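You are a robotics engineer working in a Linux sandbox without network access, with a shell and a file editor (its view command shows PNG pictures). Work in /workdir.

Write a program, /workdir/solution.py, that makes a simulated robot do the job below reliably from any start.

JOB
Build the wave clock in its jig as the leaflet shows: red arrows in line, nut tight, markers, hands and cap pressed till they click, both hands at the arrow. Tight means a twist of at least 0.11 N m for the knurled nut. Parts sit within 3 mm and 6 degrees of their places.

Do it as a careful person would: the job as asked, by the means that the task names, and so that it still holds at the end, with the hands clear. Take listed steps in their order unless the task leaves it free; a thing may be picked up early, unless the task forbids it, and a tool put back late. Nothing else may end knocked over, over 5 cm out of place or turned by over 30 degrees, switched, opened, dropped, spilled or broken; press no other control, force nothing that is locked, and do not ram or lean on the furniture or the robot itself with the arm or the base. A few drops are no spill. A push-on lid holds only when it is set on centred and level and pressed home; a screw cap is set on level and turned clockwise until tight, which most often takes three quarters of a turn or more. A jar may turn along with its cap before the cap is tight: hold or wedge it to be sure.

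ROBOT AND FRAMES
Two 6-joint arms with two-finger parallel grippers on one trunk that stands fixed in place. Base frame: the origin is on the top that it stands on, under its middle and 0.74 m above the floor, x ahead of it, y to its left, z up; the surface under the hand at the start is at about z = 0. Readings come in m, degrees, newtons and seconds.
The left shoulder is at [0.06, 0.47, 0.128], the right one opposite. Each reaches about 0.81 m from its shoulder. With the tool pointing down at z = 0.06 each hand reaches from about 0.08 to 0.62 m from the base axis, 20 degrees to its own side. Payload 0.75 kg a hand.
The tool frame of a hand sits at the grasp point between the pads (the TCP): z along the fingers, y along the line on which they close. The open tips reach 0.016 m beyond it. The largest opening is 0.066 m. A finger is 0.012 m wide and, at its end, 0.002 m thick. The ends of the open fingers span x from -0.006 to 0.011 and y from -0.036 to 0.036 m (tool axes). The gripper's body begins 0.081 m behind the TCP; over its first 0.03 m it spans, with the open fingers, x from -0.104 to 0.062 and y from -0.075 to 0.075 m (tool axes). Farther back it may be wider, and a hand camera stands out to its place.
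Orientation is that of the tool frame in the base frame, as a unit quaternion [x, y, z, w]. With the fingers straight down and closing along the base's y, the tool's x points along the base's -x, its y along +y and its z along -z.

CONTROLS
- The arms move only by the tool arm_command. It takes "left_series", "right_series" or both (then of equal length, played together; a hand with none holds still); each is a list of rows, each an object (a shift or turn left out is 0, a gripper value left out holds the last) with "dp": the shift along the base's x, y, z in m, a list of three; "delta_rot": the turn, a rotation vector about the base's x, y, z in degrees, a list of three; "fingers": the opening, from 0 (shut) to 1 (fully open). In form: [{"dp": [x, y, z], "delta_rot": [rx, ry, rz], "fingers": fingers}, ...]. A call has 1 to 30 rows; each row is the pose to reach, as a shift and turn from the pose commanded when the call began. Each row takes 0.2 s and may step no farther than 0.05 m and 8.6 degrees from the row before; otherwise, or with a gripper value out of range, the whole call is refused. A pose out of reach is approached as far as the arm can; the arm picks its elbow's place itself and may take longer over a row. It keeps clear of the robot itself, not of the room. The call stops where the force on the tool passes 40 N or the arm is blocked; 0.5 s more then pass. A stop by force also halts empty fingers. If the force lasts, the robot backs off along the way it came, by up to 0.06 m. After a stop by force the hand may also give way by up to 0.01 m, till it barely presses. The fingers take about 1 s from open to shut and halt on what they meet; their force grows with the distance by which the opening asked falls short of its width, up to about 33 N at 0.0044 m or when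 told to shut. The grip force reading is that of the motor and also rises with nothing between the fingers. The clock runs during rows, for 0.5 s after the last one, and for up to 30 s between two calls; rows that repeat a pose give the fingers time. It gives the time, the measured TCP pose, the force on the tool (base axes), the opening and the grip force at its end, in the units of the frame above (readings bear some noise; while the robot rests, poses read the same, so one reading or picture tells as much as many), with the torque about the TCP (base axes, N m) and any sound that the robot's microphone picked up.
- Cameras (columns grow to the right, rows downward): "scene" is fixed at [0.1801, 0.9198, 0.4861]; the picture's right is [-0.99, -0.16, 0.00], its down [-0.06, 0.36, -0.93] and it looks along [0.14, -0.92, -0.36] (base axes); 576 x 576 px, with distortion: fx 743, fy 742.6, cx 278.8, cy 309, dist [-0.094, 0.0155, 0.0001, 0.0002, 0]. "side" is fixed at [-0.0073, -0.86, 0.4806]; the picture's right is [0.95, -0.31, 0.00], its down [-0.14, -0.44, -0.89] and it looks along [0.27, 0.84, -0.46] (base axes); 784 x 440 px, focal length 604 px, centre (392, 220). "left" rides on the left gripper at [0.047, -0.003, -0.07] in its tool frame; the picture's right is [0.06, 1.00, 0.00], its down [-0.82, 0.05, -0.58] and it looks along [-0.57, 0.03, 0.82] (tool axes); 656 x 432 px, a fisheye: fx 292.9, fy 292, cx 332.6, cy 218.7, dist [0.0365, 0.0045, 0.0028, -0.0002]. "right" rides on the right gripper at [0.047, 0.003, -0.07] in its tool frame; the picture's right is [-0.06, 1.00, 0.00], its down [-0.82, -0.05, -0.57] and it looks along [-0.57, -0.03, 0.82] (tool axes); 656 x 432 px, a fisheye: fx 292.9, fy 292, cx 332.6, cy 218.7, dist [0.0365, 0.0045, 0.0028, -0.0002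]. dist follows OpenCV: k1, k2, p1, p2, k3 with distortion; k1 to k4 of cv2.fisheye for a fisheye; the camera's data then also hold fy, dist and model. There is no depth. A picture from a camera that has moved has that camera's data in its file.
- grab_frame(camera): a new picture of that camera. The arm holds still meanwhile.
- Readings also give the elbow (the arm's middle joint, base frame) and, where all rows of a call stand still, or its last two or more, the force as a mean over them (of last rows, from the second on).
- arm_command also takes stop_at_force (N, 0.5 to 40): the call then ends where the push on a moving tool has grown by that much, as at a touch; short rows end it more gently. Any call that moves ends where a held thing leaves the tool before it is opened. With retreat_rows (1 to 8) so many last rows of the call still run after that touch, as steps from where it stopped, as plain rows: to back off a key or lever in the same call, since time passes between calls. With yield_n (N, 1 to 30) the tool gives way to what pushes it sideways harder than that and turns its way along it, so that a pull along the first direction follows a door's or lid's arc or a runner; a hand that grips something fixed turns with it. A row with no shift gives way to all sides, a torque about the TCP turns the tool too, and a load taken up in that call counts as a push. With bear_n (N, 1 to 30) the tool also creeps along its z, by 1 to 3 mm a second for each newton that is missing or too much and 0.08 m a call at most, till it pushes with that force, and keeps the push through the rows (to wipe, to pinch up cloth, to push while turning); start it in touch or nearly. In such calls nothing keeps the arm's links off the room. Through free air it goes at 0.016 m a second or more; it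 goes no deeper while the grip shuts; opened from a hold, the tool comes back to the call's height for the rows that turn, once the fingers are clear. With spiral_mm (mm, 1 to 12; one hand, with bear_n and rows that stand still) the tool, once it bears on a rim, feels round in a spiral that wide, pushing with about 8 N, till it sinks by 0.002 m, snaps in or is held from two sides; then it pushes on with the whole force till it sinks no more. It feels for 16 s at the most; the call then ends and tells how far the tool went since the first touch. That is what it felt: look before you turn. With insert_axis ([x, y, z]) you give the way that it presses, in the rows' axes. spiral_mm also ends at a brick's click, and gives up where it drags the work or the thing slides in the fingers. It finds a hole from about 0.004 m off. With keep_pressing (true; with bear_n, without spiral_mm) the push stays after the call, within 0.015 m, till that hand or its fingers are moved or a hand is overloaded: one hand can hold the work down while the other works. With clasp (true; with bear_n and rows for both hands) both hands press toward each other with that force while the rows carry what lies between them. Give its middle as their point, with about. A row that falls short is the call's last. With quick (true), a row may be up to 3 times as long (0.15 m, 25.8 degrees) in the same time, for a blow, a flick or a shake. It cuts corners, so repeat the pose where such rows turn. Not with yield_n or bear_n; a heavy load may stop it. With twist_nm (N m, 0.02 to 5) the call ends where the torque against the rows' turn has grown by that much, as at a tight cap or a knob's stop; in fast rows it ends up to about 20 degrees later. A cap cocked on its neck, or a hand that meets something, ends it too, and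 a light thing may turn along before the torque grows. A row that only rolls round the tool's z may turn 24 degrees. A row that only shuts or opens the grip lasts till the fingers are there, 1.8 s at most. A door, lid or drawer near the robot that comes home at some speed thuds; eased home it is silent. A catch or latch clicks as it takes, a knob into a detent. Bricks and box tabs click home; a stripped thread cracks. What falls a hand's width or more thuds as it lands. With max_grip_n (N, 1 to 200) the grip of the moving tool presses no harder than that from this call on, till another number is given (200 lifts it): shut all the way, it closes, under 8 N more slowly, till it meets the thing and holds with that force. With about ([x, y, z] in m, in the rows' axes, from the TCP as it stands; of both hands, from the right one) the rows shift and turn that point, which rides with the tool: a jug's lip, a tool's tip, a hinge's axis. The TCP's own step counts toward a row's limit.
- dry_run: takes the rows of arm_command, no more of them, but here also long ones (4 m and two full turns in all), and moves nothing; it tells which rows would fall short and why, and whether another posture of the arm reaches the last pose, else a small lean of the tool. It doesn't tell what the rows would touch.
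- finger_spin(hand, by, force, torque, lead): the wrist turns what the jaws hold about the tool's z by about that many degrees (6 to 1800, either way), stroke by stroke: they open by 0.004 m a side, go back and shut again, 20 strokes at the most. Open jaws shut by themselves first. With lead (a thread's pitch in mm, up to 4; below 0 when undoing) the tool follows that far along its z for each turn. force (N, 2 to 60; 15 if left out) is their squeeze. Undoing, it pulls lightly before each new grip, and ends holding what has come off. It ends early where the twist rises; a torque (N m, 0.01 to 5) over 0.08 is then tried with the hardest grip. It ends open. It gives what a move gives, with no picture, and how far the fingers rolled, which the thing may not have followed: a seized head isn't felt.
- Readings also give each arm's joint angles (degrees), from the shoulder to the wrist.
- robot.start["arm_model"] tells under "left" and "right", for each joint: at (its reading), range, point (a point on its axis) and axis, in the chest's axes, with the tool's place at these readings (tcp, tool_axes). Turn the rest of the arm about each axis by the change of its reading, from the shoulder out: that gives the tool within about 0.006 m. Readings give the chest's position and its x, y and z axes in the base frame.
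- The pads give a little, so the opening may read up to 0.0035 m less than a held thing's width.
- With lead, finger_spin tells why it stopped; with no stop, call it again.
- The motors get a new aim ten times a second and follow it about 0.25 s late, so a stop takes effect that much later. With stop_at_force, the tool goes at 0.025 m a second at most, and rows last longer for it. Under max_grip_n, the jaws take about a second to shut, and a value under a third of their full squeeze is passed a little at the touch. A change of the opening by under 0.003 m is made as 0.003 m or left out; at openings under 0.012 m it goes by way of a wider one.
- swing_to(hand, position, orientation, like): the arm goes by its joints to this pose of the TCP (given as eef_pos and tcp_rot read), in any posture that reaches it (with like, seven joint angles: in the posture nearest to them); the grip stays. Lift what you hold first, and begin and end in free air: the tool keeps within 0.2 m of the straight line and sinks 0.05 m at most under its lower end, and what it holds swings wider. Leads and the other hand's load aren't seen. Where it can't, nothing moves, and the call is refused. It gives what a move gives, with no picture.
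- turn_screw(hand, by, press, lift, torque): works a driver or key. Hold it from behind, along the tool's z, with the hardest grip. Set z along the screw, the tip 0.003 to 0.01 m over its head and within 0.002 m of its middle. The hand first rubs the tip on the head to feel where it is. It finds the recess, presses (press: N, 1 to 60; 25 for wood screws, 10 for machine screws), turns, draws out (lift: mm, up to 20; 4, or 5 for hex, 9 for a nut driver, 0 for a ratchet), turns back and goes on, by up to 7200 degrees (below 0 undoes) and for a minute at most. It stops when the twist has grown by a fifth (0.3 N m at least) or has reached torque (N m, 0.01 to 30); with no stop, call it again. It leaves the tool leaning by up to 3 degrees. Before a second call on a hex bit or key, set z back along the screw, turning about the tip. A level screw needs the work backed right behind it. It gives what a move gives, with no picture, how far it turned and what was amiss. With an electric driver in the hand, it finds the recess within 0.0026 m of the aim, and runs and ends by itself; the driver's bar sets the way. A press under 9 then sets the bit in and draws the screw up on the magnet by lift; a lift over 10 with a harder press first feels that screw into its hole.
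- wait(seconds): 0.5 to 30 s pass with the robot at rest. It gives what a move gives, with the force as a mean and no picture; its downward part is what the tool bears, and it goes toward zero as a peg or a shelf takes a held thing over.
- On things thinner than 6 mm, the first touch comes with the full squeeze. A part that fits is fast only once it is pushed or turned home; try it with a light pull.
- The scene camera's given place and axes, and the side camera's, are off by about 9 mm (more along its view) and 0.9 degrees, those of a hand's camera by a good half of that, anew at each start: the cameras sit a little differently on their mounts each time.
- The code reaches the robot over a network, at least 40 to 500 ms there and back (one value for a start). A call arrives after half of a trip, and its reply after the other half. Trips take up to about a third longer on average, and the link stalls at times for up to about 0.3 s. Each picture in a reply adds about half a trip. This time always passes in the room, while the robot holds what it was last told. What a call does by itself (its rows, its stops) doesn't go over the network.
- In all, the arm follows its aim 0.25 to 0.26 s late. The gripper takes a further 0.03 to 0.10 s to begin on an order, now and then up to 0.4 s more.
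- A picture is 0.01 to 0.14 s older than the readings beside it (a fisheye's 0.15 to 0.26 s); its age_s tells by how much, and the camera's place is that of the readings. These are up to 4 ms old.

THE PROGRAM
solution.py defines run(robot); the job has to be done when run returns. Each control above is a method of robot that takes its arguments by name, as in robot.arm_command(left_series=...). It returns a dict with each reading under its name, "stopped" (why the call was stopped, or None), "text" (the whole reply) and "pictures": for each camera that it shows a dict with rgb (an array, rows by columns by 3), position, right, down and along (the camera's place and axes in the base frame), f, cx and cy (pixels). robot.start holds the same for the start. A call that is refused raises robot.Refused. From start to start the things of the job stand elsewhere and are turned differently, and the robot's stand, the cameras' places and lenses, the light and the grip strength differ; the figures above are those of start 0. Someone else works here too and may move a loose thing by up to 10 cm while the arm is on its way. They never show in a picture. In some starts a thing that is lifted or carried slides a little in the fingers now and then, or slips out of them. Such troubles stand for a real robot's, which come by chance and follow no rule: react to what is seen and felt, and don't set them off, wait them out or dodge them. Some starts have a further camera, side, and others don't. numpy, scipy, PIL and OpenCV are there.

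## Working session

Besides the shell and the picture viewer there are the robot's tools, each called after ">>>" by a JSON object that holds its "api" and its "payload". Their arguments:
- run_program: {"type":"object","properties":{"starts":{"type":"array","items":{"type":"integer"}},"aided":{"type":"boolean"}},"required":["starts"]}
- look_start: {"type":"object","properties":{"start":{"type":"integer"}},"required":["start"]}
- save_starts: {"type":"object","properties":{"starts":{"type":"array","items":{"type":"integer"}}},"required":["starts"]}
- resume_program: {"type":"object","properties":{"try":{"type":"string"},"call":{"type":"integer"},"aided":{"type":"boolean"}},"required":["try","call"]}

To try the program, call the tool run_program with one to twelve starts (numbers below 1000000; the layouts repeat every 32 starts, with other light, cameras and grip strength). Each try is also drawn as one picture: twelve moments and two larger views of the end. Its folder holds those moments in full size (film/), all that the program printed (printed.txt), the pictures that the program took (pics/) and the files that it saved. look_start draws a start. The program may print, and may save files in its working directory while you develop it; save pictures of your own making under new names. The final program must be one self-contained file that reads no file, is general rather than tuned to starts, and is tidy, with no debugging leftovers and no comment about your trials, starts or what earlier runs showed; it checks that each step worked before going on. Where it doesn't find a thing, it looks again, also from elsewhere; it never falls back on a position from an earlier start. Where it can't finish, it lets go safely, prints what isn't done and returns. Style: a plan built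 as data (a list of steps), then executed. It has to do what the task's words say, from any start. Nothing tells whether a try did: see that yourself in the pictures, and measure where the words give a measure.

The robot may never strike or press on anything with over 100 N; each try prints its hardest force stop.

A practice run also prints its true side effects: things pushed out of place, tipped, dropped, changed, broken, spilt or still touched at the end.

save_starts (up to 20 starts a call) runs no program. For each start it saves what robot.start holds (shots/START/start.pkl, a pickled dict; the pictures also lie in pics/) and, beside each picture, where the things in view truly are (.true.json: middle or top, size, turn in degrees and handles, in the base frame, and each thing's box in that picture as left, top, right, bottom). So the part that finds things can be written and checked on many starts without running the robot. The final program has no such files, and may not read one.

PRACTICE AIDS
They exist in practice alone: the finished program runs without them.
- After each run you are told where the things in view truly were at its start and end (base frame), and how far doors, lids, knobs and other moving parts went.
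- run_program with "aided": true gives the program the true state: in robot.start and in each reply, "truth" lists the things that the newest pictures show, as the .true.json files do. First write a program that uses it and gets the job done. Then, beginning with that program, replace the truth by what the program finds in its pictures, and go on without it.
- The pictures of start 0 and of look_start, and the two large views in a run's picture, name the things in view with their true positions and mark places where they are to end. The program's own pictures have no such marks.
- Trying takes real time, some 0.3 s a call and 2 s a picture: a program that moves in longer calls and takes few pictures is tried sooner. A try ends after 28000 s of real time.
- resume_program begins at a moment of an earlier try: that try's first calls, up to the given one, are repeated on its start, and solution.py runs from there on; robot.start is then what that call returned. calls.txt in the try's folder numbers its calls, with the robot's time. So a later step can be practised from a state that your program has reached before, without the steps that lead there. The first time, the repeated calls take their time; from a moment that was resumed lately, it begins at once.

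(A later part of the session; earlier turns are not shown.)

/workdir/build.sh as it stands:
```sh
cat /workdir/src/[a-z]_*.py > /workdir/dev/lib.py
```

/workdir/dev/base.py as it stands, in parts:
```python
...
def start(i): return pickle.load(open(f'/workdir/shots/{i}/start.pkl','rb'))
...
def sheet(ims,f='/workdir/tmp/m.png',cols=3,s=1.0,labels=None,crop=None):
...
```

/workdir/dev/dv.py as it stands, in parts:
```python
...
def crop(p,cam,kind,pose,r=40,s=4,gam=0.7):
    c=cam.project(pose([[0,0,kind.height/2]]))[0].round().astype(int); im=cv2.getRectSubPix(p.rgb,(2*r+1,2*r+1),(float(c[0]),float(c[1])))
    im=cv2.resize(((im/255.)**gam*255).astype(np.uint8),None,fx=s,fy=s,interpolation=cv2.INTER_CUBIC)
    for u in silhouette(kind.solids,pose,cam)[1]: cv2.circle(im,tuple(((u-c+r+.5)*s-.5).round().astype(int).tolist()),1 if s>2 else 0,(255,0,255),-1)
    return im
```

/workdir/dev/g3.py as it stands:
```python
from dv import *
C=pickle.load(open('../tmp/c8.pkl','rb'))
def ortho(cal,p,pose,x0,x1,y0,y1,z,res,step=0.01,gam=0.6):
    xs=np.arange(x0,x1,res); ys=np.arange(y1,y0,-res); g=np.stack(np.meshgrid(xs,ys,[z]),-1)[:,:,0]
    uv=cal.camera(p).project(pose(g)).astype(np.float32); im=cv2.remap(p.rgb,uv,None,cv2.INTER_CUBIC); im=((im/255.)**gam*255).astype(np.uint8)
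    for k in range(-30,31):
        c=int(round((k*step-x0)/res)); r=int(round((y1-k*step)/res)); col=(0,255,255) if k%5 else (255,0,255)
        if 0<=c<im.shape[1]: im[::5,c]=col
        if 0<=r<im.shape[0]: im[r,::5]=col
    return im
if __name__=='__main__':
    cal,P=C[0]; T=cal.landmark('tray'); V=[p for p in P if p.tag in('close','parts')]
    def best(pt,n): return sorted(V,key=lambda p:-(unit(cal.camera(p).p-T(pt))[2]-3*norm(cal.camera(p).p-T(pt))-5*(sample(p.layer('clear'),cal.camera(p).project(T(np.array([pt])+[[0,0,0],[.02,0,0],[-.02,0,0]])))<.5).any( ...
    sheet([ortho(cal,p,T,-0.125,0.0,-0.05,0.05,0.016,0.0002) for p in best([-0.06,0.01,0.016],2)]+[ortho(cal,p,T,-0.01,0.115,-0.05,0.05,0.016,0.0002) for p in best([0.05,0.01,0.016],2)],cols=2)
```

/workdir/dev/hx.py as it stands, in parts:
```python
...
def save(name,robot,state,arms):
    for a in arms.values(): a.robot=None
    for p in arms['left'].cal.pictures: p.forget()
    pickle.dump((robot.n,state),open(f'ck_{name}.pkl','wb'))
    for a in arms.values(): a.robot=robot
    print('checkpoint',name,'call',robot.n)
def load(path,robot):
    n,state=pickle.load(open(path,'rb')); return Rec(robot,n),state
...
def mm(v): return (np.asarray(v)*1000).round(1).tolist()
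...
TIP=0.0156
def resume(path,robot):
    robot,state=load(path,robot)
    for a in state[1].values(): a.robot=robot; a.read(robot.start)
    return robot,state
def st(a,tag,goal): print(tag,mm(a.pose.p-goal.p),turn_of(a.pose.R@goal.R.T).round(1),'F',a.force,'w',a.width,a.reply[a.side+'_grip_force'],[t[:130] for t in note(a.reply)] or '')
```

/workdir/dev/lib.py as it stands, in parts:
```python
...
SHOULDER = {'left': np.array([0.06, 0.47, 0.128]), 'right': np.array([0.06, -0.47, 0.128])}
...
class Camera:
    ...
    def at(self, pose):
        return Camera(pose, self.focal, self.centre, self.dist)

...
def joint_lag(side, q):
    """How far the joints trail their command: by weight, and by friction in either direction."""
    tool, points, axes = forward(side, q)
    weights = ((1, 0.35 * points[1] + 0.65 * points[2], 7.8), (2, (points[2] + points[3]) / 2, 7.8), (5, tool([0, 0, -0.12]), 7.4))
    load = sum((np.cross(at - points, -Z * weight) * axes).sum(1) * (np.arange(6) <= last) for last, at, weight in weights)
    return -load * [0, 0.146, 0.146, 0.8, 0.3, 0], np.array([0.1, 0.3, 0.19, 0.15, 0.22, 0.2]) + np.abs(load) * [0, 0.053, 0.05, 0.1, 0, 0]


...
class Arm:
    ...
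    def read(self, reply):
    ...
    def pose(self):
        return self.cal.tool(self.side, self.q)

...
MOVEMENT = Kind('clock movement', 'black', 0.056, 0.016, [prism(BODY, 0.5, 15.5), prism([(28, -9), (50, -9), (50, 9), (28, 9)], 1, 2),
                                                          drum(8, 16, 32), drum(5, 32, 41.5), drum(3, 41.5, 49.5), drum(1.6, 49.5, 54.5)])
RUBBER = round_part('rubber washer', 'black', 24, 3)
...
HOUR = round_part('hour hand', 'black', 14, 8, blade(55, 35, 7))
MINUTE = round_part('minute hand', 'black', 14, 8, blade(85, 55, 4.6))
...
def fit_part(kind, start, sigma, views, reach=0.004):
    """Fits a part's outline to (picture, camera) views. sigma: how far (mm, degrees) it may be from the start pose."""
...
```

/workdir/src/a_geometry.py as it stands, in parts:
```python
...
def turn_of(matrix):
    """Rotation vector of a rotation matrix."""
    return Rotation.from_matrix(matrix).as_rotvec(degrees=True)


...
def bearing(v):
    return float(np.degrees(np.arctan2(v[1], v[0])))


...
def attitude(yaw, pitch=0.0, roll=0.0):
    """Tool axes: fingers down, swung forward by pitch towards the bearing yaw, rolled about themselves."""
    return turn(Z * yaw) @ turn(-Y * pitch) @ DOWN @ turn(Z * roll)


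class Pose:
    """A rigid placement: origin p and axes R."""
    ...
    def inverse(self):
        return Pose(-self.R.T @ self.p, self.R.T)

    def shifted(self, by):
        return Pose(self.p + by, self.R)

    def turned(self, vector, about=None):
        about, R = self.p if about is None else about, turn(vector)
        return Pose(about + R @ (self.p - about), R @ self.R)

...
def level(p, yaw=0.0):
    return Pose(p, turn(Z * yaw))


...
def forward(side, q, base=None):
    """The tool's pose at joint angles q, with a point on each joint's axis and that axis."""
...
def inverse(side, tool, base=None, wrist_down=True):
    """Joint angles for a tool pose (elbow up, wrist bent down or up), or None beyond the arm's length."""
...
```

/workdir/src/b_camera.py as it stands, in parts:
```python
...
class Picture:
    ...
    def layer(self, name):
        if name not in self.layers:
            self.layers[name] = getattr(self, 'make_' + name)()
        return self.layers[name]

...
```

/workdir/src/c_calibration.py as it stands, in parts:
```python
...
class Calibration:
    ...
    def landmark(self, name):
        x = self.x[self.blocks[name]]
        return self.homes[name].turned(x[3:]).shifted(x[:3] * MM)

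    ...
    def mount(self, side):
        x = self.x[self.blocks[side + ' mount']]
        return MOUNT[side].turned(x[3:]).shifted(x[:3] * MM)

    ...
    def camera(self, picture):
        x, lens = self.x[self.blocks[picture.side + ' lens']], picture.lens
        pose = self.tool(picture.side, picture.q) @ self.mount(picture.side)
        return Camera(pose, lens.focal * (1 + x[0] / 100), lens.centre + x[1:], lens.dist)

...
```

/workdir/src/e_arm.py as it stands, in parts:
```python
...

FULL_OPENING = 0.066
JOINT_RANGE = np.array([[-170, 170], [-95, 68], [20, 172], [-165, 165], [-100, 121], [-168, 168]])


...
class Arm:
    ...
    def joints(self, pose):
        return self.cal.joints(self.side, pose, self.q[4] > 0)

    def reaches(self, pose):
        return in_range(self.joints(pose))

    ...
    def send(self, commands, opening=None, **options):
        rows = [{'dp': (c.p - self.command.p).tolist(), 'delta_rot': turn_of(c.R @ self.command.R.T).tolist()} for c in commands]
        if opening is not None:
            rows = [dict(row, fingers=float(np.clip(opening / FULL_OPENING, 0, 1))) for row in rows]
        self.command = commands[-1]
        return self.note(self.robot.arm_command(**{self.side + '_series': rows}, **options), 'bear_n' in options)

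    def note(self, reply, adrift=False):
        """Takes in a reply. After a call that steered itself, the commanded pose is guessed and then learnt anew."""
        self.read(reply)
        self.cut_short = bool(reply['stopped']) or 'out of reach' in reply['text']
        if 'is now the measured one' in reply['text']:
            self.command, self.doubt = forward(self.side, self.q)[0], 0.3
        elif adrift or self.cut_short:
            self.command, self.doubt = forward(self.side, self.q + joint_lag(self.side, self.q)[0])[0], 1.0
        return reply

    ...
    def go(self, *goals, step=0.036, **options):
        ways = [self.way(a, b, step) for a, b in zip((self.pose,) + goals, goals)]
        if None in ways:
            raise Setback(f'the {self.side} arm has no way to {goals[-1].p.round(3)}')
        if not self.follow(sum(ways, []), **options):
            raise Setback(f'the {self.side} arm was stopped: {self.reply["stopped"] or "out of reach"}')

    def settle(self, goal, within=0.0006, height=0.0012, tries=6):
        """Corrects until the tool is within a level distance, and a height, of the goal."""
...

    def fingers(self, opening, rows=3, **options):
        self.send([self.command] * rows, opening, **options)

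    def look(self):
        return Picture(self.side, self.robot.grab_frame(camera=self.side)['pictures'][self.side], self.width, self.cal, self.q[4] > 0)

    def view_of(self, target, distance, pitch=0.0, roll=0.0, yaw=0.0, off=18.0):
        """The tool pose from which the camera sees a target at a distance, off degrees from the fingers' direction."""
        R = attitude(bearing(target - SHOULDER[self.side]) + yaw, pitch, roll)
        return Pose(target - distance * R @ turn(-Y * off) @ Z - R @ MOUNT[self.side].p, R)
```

```bash
cd /workdir/dev; cat > g8.py <<'EOF'
from g3 import *
cal,pics=pickle.load(open('../runs/010_start7/pics.pkl','rb')); ims=[]
held=Pose([0,0,0.0176],DOWN)
for k in ('hover','closed','up','own','pressed'):
    p,T=pics[k]; cam=cal.camera(p); cam=cam.at(cal.mount('right'))
    f=fit_part(SMALL,held,[2,.3,1,.3,2,.01],[(p,cam)]) if k!='hover' else Fit(held.shifted(Z*0.015),0,0,0); print(k,f.pose.p*1000,turn_of(f.pose.R@held.R.T),f.sigma,f.support,f.count)
    q=p.rgb.copy(); p.rgb[p.layer('clear')<.5,2]+=25; ims.append(crop(p,cam,SMALL,f.pose,50,4,0.55))
p,T=pics['show']; cam=cal.camera(p); cam=cam.at(T.inverse()@cam.pose); f=fit_part(SMALL,held,[2,1,1,.3,2,.01],[(p,cam)]); print(cam.p,f.pose.p*1000,f.support); ims.append(crop(p,cam,SMALL,f.pose,25,8,0.55))
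sheet(ims)
# stiffness from run 008
_,log=pickle.load(open('../runs/008_start7/log.pkl','rb'))
class Fake: start=start(7)
for side in SIDES:
    a=Arm(Fake,side,cal); lag=[];tau=[];sg=[]
    for n,t,k,o in log:
        if side+'_series' not in k: continue
        r=k[side+'_series'][-1]; a.command=a.command.shifted(r['dp']).turned(r['delta_rot']); a.read(o)
        tool,pts,ax=forward(side,a.q); F=np.array(o[side+'_contact_force']); M=np.array(o[side+'_ft_torque'])
        tau.append((np.cross(tool.p-pts,F)*ax).sum(1)+ax@M); lag.append(inverse(side,a.command)-a.q); sg.append(joint_lag(side,a.q)[0])
    lag,tau,sg=map(np.array,(lag,tau,sg))
    for j in range(6):
        A=np.c_[-tau[:,j],sg[:,j],np.ones(len(lag))]; x=np.linalg.lstsq(A,lag[:,j],rcond=None)[0]; print(side,j+1,x,'res',(lag[:,j]-A@x).std().round(3),'tau sd',tau[:,j].std().round(3))
EOF
python3 g8.py
```

```text
hover [ 0.   0.  32.6] [0. 0. 0.] 0 0 0
closed [-0.54   0.002 17.505] [-0.    0.04 -0.  ] [0.706 0.194 0.93  0.299 1.979 0.01 ] 0.5714285714285714 16
up [-0.309 -0.025 17.275] [-0.001  0.154 -0.   ] [0.47  0.176 0.688 0.299 1.958 0.01 ] 0.75 21
own [-0.234 -0.021 17.184] [-0.002  0.154 -0.   ] [0.369 0.168 0.591 0.299 1.956 0.01 ] 1.0 28
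pressed [-0.158  0.001 16.914] [0.    0.334 0.   ] [0.375 0.175 0.594 0.299 1.96  0.01 ] 1.0 28
[-0.201 -0.028 -0.022] [-0.608  0.636 17.615] 0.6216216216216216
left 1 [-0.1    0.     0.038] res 0.178 tau sd 0.364
left 2 [-0.085  0.115 -0.571] res 0.573 tau sd 0.541
left 3 [ 0.198 -0.369 -0.674] res 0.301 tau sd 1.805
left 4 [0.151 1.867 0.01 ] res 0.159 tau sd 0.13
left 5 [-0.128  3.21   0.136] res 0.265 tau sd 1.182
left 6 [ 0.053  0.    -0.038] res 0.264 tau sd 0.031
right 1 [0.11  0.    0.031] res 0.177 tau sd 0.312
right 2 [ 0.411  0.257 -0.418] res 0.533 tau sd 0.739
right 3 [0.206 1.791 0.301] res 0.27 tau sd 1.506
right 4 [ 0.294  1.361 -0.109] res 0.195 tau sd 0.132
right 5 [-0.076  3.441  0.106] res 0.278 tau sd 0.907
right 6 [-0.752  0.     0.05 ] res 0.258 tau sd 0.035
```

View /workdir/tmp/m.png

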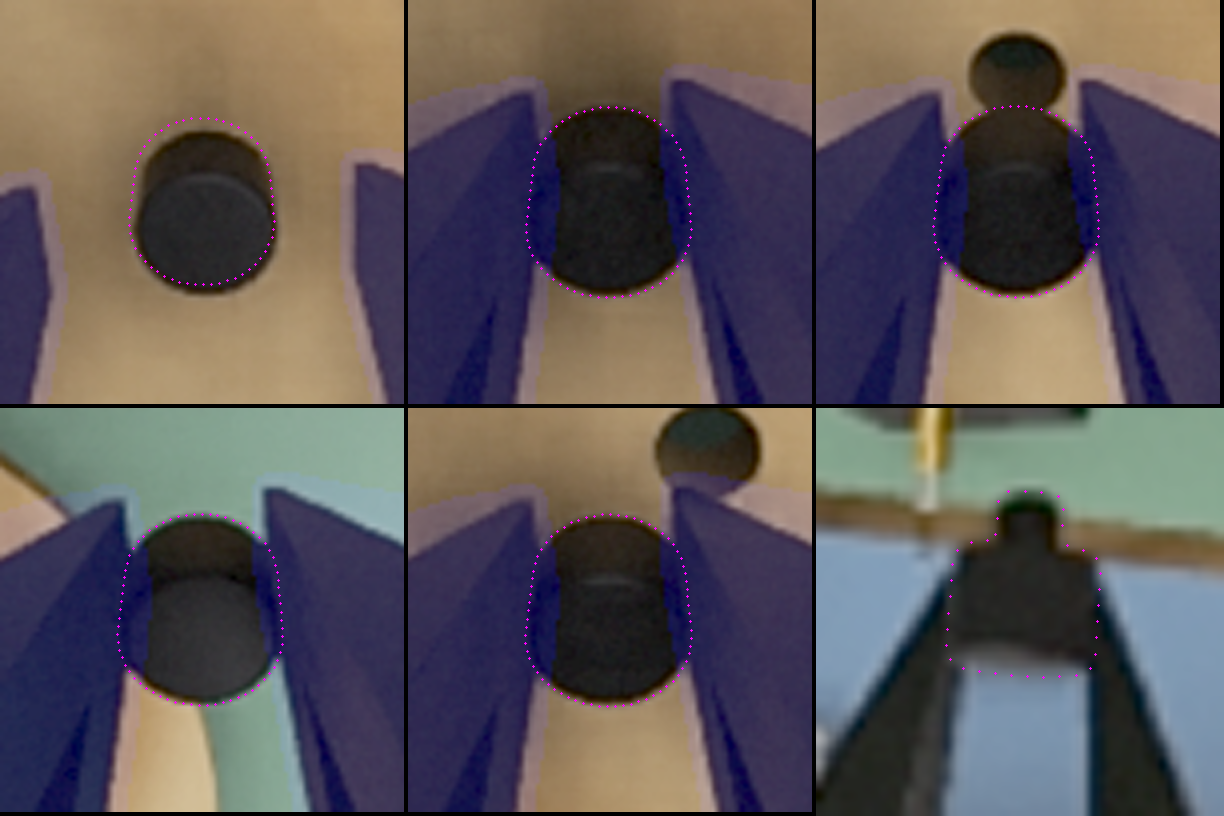

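```bash
cd /workdir; cat > solution.py <<'EOF'
import sys; sys.path.insert(0,'/workdir/dev')
from hx import *
K=np.array([43,265,227,78,37,10.4])
def run(robot):
    robot,(cal,A,F,T)=resume('/workdir/runs/009_start7/ck_cal.pkl',robot); L,R=A['left'],A['right']
    R.go(Pose([0.28,-0.1,0.13],attitude(55)),opening=0)
    for P,pitch in (([0.18,-0.2,TIP],0),([0.19,0.0,TIP],0),([0.19,0.0,TIP+0.001],25)):
        g=Pose(P,attitude(bearing(P-SHOULDER['right']),pitch)); R.go(g.shifted(Z*0.08)); R.go(g.shifted(Z*0.01),step=0.02); R.settle(g.shifted(Z*0.002))
        q=R.joints(g); tool,pts,ax=forward('right',q); sag,fr=joint_lag('right',q); q0=None
        for f in (4,8,14,20,26,14):
            tau=(np.cross(tool.p-pts,-Z*f)*ax).sum(1); c=q+sag+np.degrees(tau/K); R.send([forward('right',c)[0]]*3); st(R,f'push {f}',g)
        R.go(g.shifted(Z*0.08)); st(R,'up',g.shifted(Z*0.08))
EOF
python3 - <<'EOF'
s=open('/workdir/src/e_arm.py').read()
s=s.replace("""        if 'is now the measured one' in reply['text']:
            self.command, self.doubt = forward(self.side, self.q)[0], 0.3
        elif adrift or self.cut_short:""","""        if adrift or self.cut_short:""")
open('/workdir/src/e_arm.py','w').write(s)
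EOF
sh build.sh
```

```text
(no output)
```

>>> {"api": "resume_program", "payload": {"try": "009_start7", "call": 66}}

```text
start 7: the program ran to its end; ended at 208 s after 36 calls; force stops 0; side effects: none; picture: runs/011_start7/film.png
truly, at the start (base frame, m): clock movement middle [0.312, -0.411, 0.027], turned 35.0 degrees; poured clock dial middle [0.262, 0.298, 0.043], turned -95.0 degrees; rubber washer middle [0.407, -0.141, 0.018], turned -88.0 degrees; brass washer middle [0.408, -0.201, 0.017], turned -88.0 degrees; knurled nut middle [0.41, -0.261, 0.019], turned -88.0 degrees; large hour marker middle [0.095, -0.017, 0.008], turned -29.0 degrees; large hour marker middle [0.252, -0.17, 0.014], turned -90.0 degrees; large hour marker middle [0.21, -0.12, 0.008], turned -91.0 degrees; large hour marker middle [0.136, -0.248, 0.008], turned -51.0 degrees; small hour marker middle [0.292, -0.13, 0.014], turned -90.0 degrees; small hour marker middle [0.292, -0.17, 0.014], turned -90.0 degrees; small hour marker middle [0.292, -0.21, 0.014], turned -90.0 degrees; small hour marker middle [0.277, -0.317, 0.008], turned -36.0 degrees; small hour marker middle [0.394, -0.067, 0.008], turned 31.0 degrees; small hour marker middle [0.332, -0.17, 0.014], turned -90.0 degrees; small hour marker middle [0.332, -0.21, 0.014], turned -90.0 degrees
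truly, at the end (base frame, m): clock movement middle [0.312, -0.411, 0.027], turned 35.0 degrees; poured clock dial middle [0.262, 0.298, 0.043], turned -95.0 degrees; rubber washer middle [0.407, -0.141, 0.018], turned -88.0 degrees; brass washer middle [0.408, -0.201, 0.017], turned -88.0 degrees; knurled nut middle [0.41, -0.261, 0.019], turned -88.0 degrees; large hour marker middle [0.095, -0.017, 0.008], turned -29.0 degrees; large hour marker middle [0.252, -0.17, 0.014], turned -90.0 degrees; large hour marker middle [0.21, -0.12, 0.008], turned -91.0 degrees; large hour marker middle [0.136, -0.248, 0.008], turned -51.0 degrees; small hour marker middle [0.292, -0.13, 0.014], turned -90.0 degrees; small hour marker middle [0.292, -0.21, 0.014], turned -90.0 degrees; small hour marker middle [0.277, -0.317, 0.008], turned -36.0 degrees; small hour marker middle [0.394, -0.067, 0.008], turned 31.0 degrees; small hour marker middle [0.332, -0.17, 0.014], turned -90.0 degrees; small hour marker middle [0.332, -0.21, 0.014], turned -90.0 degrees; small hour marker middle [0.349, -0.315, 0.008], turned -32.0 degrees
push 4 [-0.5, -0.3, 1.1] [0.  0.1 0. ] F [1.6 3.1 1.7] w 0.0 23.4 
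push 8 [-0.7, -0.9, 0.3] [-0.   0.1  0.2] F [0.2 0.6 2.2] w 0.0 23.3 
push 14 [-0.7, -1.0, 0.2] [0.  0.1 0.1] F [-1.2 -2.2 11.7] w 0.0 23.7 
push 20 [-0.6, -1.1, 0.2] [0.  0.1 0.1] F [-1.6 -1.1 17.3] w 0.0 23.4 
push 26 [-0.6, -1.1, 0.2] [0.  0.1 0.1] F [-2.2 -0.6 26.7] w 0.0 23.6 
push 14 [-0.7, -1.1, 0.3] [-0.   0.2  0.1] F [-0.9 -1.3  8.2] w 0.0 23.5 
up [0.4, -0.2, 0.7] [-0.1  0.1 -0. ] F [ 1.5  3.7 -0.3] w 0.0 23.9 
push 4 [-0.1, 1.7, 1.8] [ 0.4 -0.   0. ] F [0.6 1.9 2.6] w 0.0 23.9 
push 8 [-0.0, 1.2, 0.7] [0.3 0.  0. ] F [0.  0.2 8. ] w 0.0 24.0 
push 14 [-0.0, 1.2, 0.7] [ 0.2 -0.  -0. ] F [-1.9 -2.9 12.2] w 0.0 23.9 
push 20 [0.0, 1.2, 0.7] [ 0.2 -0.1  0. ] F [ 0.7  4.6 22.7] w 0.0 23.3 
push 26 [-0.0, 1.1, 0.7] [ 0.2 -0.1  0. ] F [ 1.4  5.4 27.5] w 0.0 23.2 
push 14 [-0.0, 1.1, 0.7] [ 0.3 -0.1  0. ] F [ 0.1  1.9 12.5] w 0.0 23.6 
up [-0.2, -0.2, -2.1] [-0.2  0.1 -0.1] F [-1.1 -2.6 -1.5] w 0.0 23.3 
push 4 [-0.7, 0.1, 1.8] [-0.  -0.1  0.2] F [0.8 0.6 9.5] w 0.0 23.1 
push 8 [-0.7, 0.0, 1.9] [-0.2 -0.1  0.1] F [-0.2 -0.5  5.9] w 0.0 23.4 
push 14 [-0.6, -0.1, 1.8] [-0.2  0.   0.2] F [ 0.5  2.4 13. ] w 0.0 23.5 
push 20 [-0.4, -0.1, 1.8] [-0.2  0.   0.2] F [ 3.2  9.2 16. ] w 0.0 22.9 
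push 26 [-0.3, -0.1, 1.8] [-0.2  0.2  0.2] F [ 2.5 13.8 21. ] w 0.0 23.9 
push 14 [-0.5, -0.1, 1.8] [-0.2  0.2  0.2] F [ 1.7  7.8 13.3] w 0.0 23.9 
up [2.3, -1.1, -1.6] [-0.2  0.1 -0.3] F [ 1.8  5.8 -0.2] w 0.0 23.6
```

```bash
cd /workdir; python3 - <<'EOF'
s=open('/workdir/src/e_arm.py').read()
s=s.replace("FULL_OPENING = 0.066\n","FULL_OPENING = 0.066\nSTIFFNESS = np.array([43, 265, 227, 78, 74, 10.4])\n")
s=s.replace("    def fingers(self,","""    def push(self, goal, forces, way=-Z, opening=None):
        \"\"\"Leans on what the tool touches with one force after the other, such that it does not slide off the goal.\"\"\"
        q = self.joints(goal)
        tool, points, axes = forward(self.side, q)
        give = np.degrees((np.cross(tool([0, 0, 0.015]) - points, way) * axes).sum(1) / STIFFNESS)
        self.send([forward(self.side, q + joint_lag(self.side, q)[0] + give * force)[0] for force in forces], opening)

    def fingers(self,""")
open('/workdir/src/e_arm.py','w').write(s)
s=open('/workdir/dev/hx.py').read()
s+='''
def hold(low,pitch=0,delta=0):
    """part pose in the tool frame; the lowest tip corner is `low` above the part's origin"""
    R=attitude(delta,pitch); x0=0.002+pitch*1e-4; up=low+(0.0086-x0)*np.sin(np.radians(max(pitch,0)))
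    return Pose(Z*up-R@[x0,0,TIP],R).inverse()
def pick(a,part,H,width,tag,lift=0.03):
    g=part@H.inverse(); a.go(Pose([*g.p[:2],max(a.pose.p[2],0.1)],g.R),opening=min(0.066,width+0.014)); a.go(g.shifted(Z*0.02),step=0.025); a.settle(g.shifted(Z*0.02),0.001,0.002)
    a.go(g,step=0.007); a.settle(g,0.0008,0.0006); st(a,tag+' down',g); a.fingers(0,4); st(a,tag+' shut',g); H=a.pose.inverse()@part
    a.go(g.shifted(Z*lift),step=0.01,rest=2); return H
def inhand(a,kind,H,pics,tag,sig=(2,.3,.7,.3,2,2)):
    p=a.look(); cam=a.cal.camera(p).at(a.cal.mount(a.side)); f=fit_part(kind,H,sig,[(p,cam)]); pics[tag]=(p,cam,kind,f.pose)
    print(tag,'in hand',mm(f.pose.p-H.p),turn_of(f.pose.R@H.R.T).round(1),'sup %.2f'%f.support,f.count); return f.pose
def seen(a,kind,pose,pics,tag,sig=(2,2,.01,.01,.01,3)):
    p=a.look(); cam=a.cal.camera(p); f=fit_part(kind,pose,sig,[(p,cam)]); pics[tag]=(p,cam,kind,f.pose)
    print(tag,'seen',mm(f.pose.p-pose.p),turn_of(f.pose.R@pose.R.T).round(1),'sup %.2f'%f.support,f.count); return f.pose
def dump(pics):
    from dv import crop,sheet
    if pics: sheet([crop(p,c,k,f,*((150,1) if k in(MOVEMENT,HOUR,MINUTE) else (75,2))) for p,c,k,f in pics.values()],'/workdir/tmp/m.png',cols=4,labels=list(pics))
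'''
open('/workdir/dev/hx.py','w').write(s)
EOF
sh build.sh; cat > solution.py <<'EOF'
import sys; sys.path.insert(0,'/workdir/dev')
from hx import *
def run(robot):
    robot,(cal,A,F,T)=resume('/workdir/runs/009_start7/ck_cal.pkl',robot); L,R=A['left'],A['right']; pics={}
    try:
        jig=cal.landmark('jig'); tray=cal.landmark('tray')
        M=F@level(np.array(T[0]['centre'])*[1,1,0],T[0]['yaw']+90)@level([-.011,0,0])
        R.go(Pose([0.28,-0.15,0.17],attitude(50))); R.go(R.view_of(M.p,0.2),rest=2,opening=0.066); M=seen(R,MOVEMENT,M,pics,'mov')
        # tab at 125 deg; place with tool yaw 90 -> pick with tool yaw 215
        H=hold(0.0075,12,90); print('q',R.joints(M@H.inverse()),R.joints(jig@level([0,0,.03])@H.inverse()))
        H=hold(0.0075,14,0) if not R.reaches(M@H.inverse()) else H
        H=pick(R,M,H,0.056,'mov',0.08); H=inhand(R,MOVEMENT,H,pics,'mov held')
        g=jig@level([0,0,.03])@H.inverse(); R.go(g.shifted(Z*0.05)); R.go(g.shifted(Z*0.009),step=0.02); R.settle(g.shifted(Z*0.009),0.0004); st(R,'over',g); inhand(R,MOVEMENT,H,pics,'mov over')
        R.go(g,step=0.003,free=False); st(R,'in',g); R.push(g,[3,6,6,6]); st(R,'push',g); R.push(g,[0,0]); R.fingers(0.066,3); R.go(g.shifted(Z*0.06),step=0.02,rest=2)
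        M=seen(R,MOVEMENT,jig@level([0,0,.03]),pics,'mov set')
        W=tray@level([-.09,-.025,.016]); W=level(W.p,tray.yaw+90); H=hold(-0.002,12)
        H=pick(R,W,H,0.024,'rubber',0.07); H=inhand(R,RUBBER,H,pics,'rubber held',(2,.3,.7,.3,2,.01))
        g=level(M([0,0,.016]),60)@H.inverse(); R.go(g.shifted(Z*0.05)); R.go(g.shifted(Z*0.044)); R.settle(g.shifted(Z*0.044),0.0005); inhand(R,RUBBER,H,pics,'rubber over',(2,.3,.7,.3,2,.01))
        for h in (0.02,0.003): R.go(g.shifted(Z*h),step=0.005,free=False); st(R,'thread',g)
        R.fingers(0.034,3); R.go(g.shifted(Z*0.06),step=0.02,rest=2); seen(R,RUBBER,level(M([0,0,.016])),pics,'rubber set',(2,2,2,.01,.01,.01))
        save('rubber',robot,(cal,A,F,T,M),A)
    finally: dump(pics)
EOF
```

```text
(no output)
```

>>> {"api": "resume_program", "payload": {"try": "009_start7", "call": 66}}

```text
start 7: the program ran to its end; ended at 248 s after 50 calls; force stops 0; side effects: none; picture: runs/012_start7/film.png
truly, at the start (base frame, m): clock movement middle [0.312, -0.411, 0.027], turned 35.0 degrees; poured clock dial middle [0.262, 0.298, 0.043], turned -95.0 degrees; rubber washer middle [0.407, -0.141, 0.018], turned -88.0 degrees; brass washer middle [0.408, -0.201, 0.017], turned -88.0 degrees; knurled nut middle [0.41, -0.261, 0.019], turned -88.0 degrees; large hour marker middle [0.095, -0.017, 0.008], turned -29.0 degrees; large hour marker middle [0.252, -0.17, 0.014], turned -90.0 degrees; large hour marker middle [0.21, -0.12, 0.008], turned -91.0 degrees; large hour marker middle [0.136, -0.248, 0.008], turned -51.0 degrees; small hour marker middle [0.292, -0.13, 0.014], turned -90.0 degrees; small hour marker middle [0.292, -0.17, 0.014], turned -90.0 degrees; small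 hour marker middle [0.292, -0.21, 0.014], turned -90.0 degrees; small hour marker middle [0.277, -0.317, 0.008], turned -36.0 degrees; small hour marker middle [0.394, -0.067, 0.008], turned 31.0 degrees; small hour marker middle [0.332, -0.17, 0.014], turned -90.0 degrees; small hour marker middle [0.332, -0.21, 0.014], turned -90.0 degrees
truly, at the end (base frame, m): clock movement middle [0.363, 0.053, 0.063], turned -98.0 degrees; poured clock dial middle [0.262, 0.298, 0.043], turned -95.0 degrees; rubber washer middle [0.352, 0.054, 0.054], turned -30.0 degrees; brass washer middle [0.408, -0.201, 0.017], turned -88.0 degrees; knurled nut middle [0.41, -0.261, 0.019], turned -88.0 degrees; large hour marker middle [0.095, -0.017, 0.008], turned -29.0 degrees; large hour marker middle [0.252, -0.17, 0.014], turned -90.0 degrees; large hour marker middle [0.21, -0.12, 0.008], turned -91.0 degrees; large hour marker middle [0.136, -0.248, 0.008], turned -51.0 degrees; small hour marker middle [0.292, -0.13, 0.014], turned -90.0 degrees; small hour marker middle [0.292, -0.21, 0.014], turned -90.0 degrees; small hour marker middle [0.277, -0.317, 0.008], turned -36.0 degrees; small hour marker middle [0.394, -0.067, 0.008], turned 31.0 degrees; small hour marker middle [0.332, -0.17, 0.014], turned -90.0 degrees; small hour marker middle [0.332, -0.21, 0.014], turned -90.0 degrees; small hour marker middle [0.349, -0.315, 0.008], turned -32.0 degrees
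mov seen [-0.3, -0.1, -0.0] [-0.  -0.   0.5] sup 0.73 140
q [ 13.33945387   5.2736428  126.67940859  -3.94133453  61.98872515
 159.80743264] [ 58.22775577  47.66222912  48.77777707   6.47791802  75.0691651
 -25.98530181]
mov down [-0.7, -0.1, 0.2] [ 0.2 -0.1  0.2] F [-0.8 -1.   1. ] w 0.0656 0.1 
mov shut [-0.7, -0.2, 0.2] [ 0.2 -0.1  0.2] F [2.3 0.4 0.6] w 0.055 30.0 
mov held in hand [0.4, -0.3, 0.6] [0.2 2.1 0.8] sup 0.74 169
over [-0.2, -0.4, 8.0] [-0.2 -0.   0.2] F [ 4.9  8.5 -0.7] w 0.055 29.9 
mov over in hand [0.4, -0.2, -0.2] [ 0.1 -0.8 -0.2] sup 0.47 107
in [0.4, 2.0, 5.5] [ 0.7 -0.2  0.1] F [6.1 7.9 8.6] w 0.055 30.1 
push [0.5, 1.0, 5.8] [ 0.7 -0.2 -0.2] F [-2.6 -4.2  5.4] w 0.055 29.9 
mov set seen [-1.0, 2.1, 0.0] [-0.   0.   0.6] sup 0.27 53
rubber down [0.2, -0.3, 0.3] [-0.  -0.1  0. ] F [-0.9  1.5 -0.8] w 0.0378 0.1 
rubber shut [0.1, -0.4, 0.3] [-0.  -0.1 -0. ] F [-1.4 -2.7 -0.1] w 0.0163 29.9 
rubber held in hand [-0.8, -0.1, 0.1] [-0.   0.3  0. ] sup 0.58 31
rubber over in hand [0.2, -0.3, -0.3] [ 0. -1. -0.] sup 0.62 42
thread [0.7, 0.5, 23.2] [ 0.5 -0.4  0.2] F [ 5.9 10.   6.9] w 0.023 29.7 
thread [1.8, 3.7, 22.7] [ 1.9 -1.1 -0.2] F [-2.9 -6.6  9.4] w 0.023 30.3 
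rubber set seen [0.5, 0.7, 0.5] [ 0. -0. -0.] sup 0.05 4
checkpoint rubber call 116
```

View /workdir/tmp/m.png

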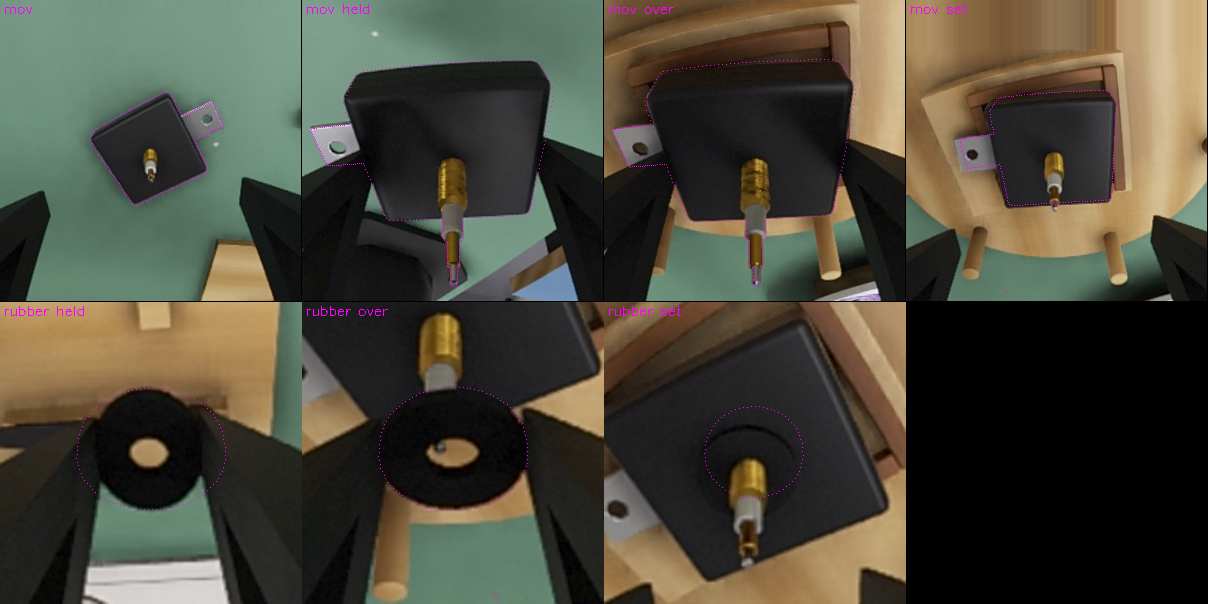

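```bash
cd /workdir; ls; wc -l src/*.py dev/*.py; cat build.sh
```

```text
build.sh
dev
mont.py
pics
runs
shots
solution.py
src
start0
tmp
   146 src/a_geometry.py
   234 src/b_camera.py
   133 src/c_calibration.py
   139 src/d_landmarks.py
   148 src/e_arm.py
   112 src/f_parts.py
    27 dev/an1.py
   111 dev/base.py
    61 dev/cal1.py
    35 dev/cal2.py
    11 dev/col1.py
    30 dev/dv.py
    53 dev/fing.py
    14 dev/g3.py
    21 dev/g4.py
    18 dev/g5.py
    28 dev/g6.py
     8 dev/g7.py
    22 dev/g8.py
    20 dev/geo1.py
    85 dev/hx.py
    24 dev/id1.py
    70 dev/id2.py
     7 dev/id3.py
    17 dev/lag1.py
   912 dev/lib.py
    33 dev/t1.py
    74 dev/t2.py
  2593 total
cat /workdir/src/[a-z]_*.py > /workdir/dev/lib.py
```

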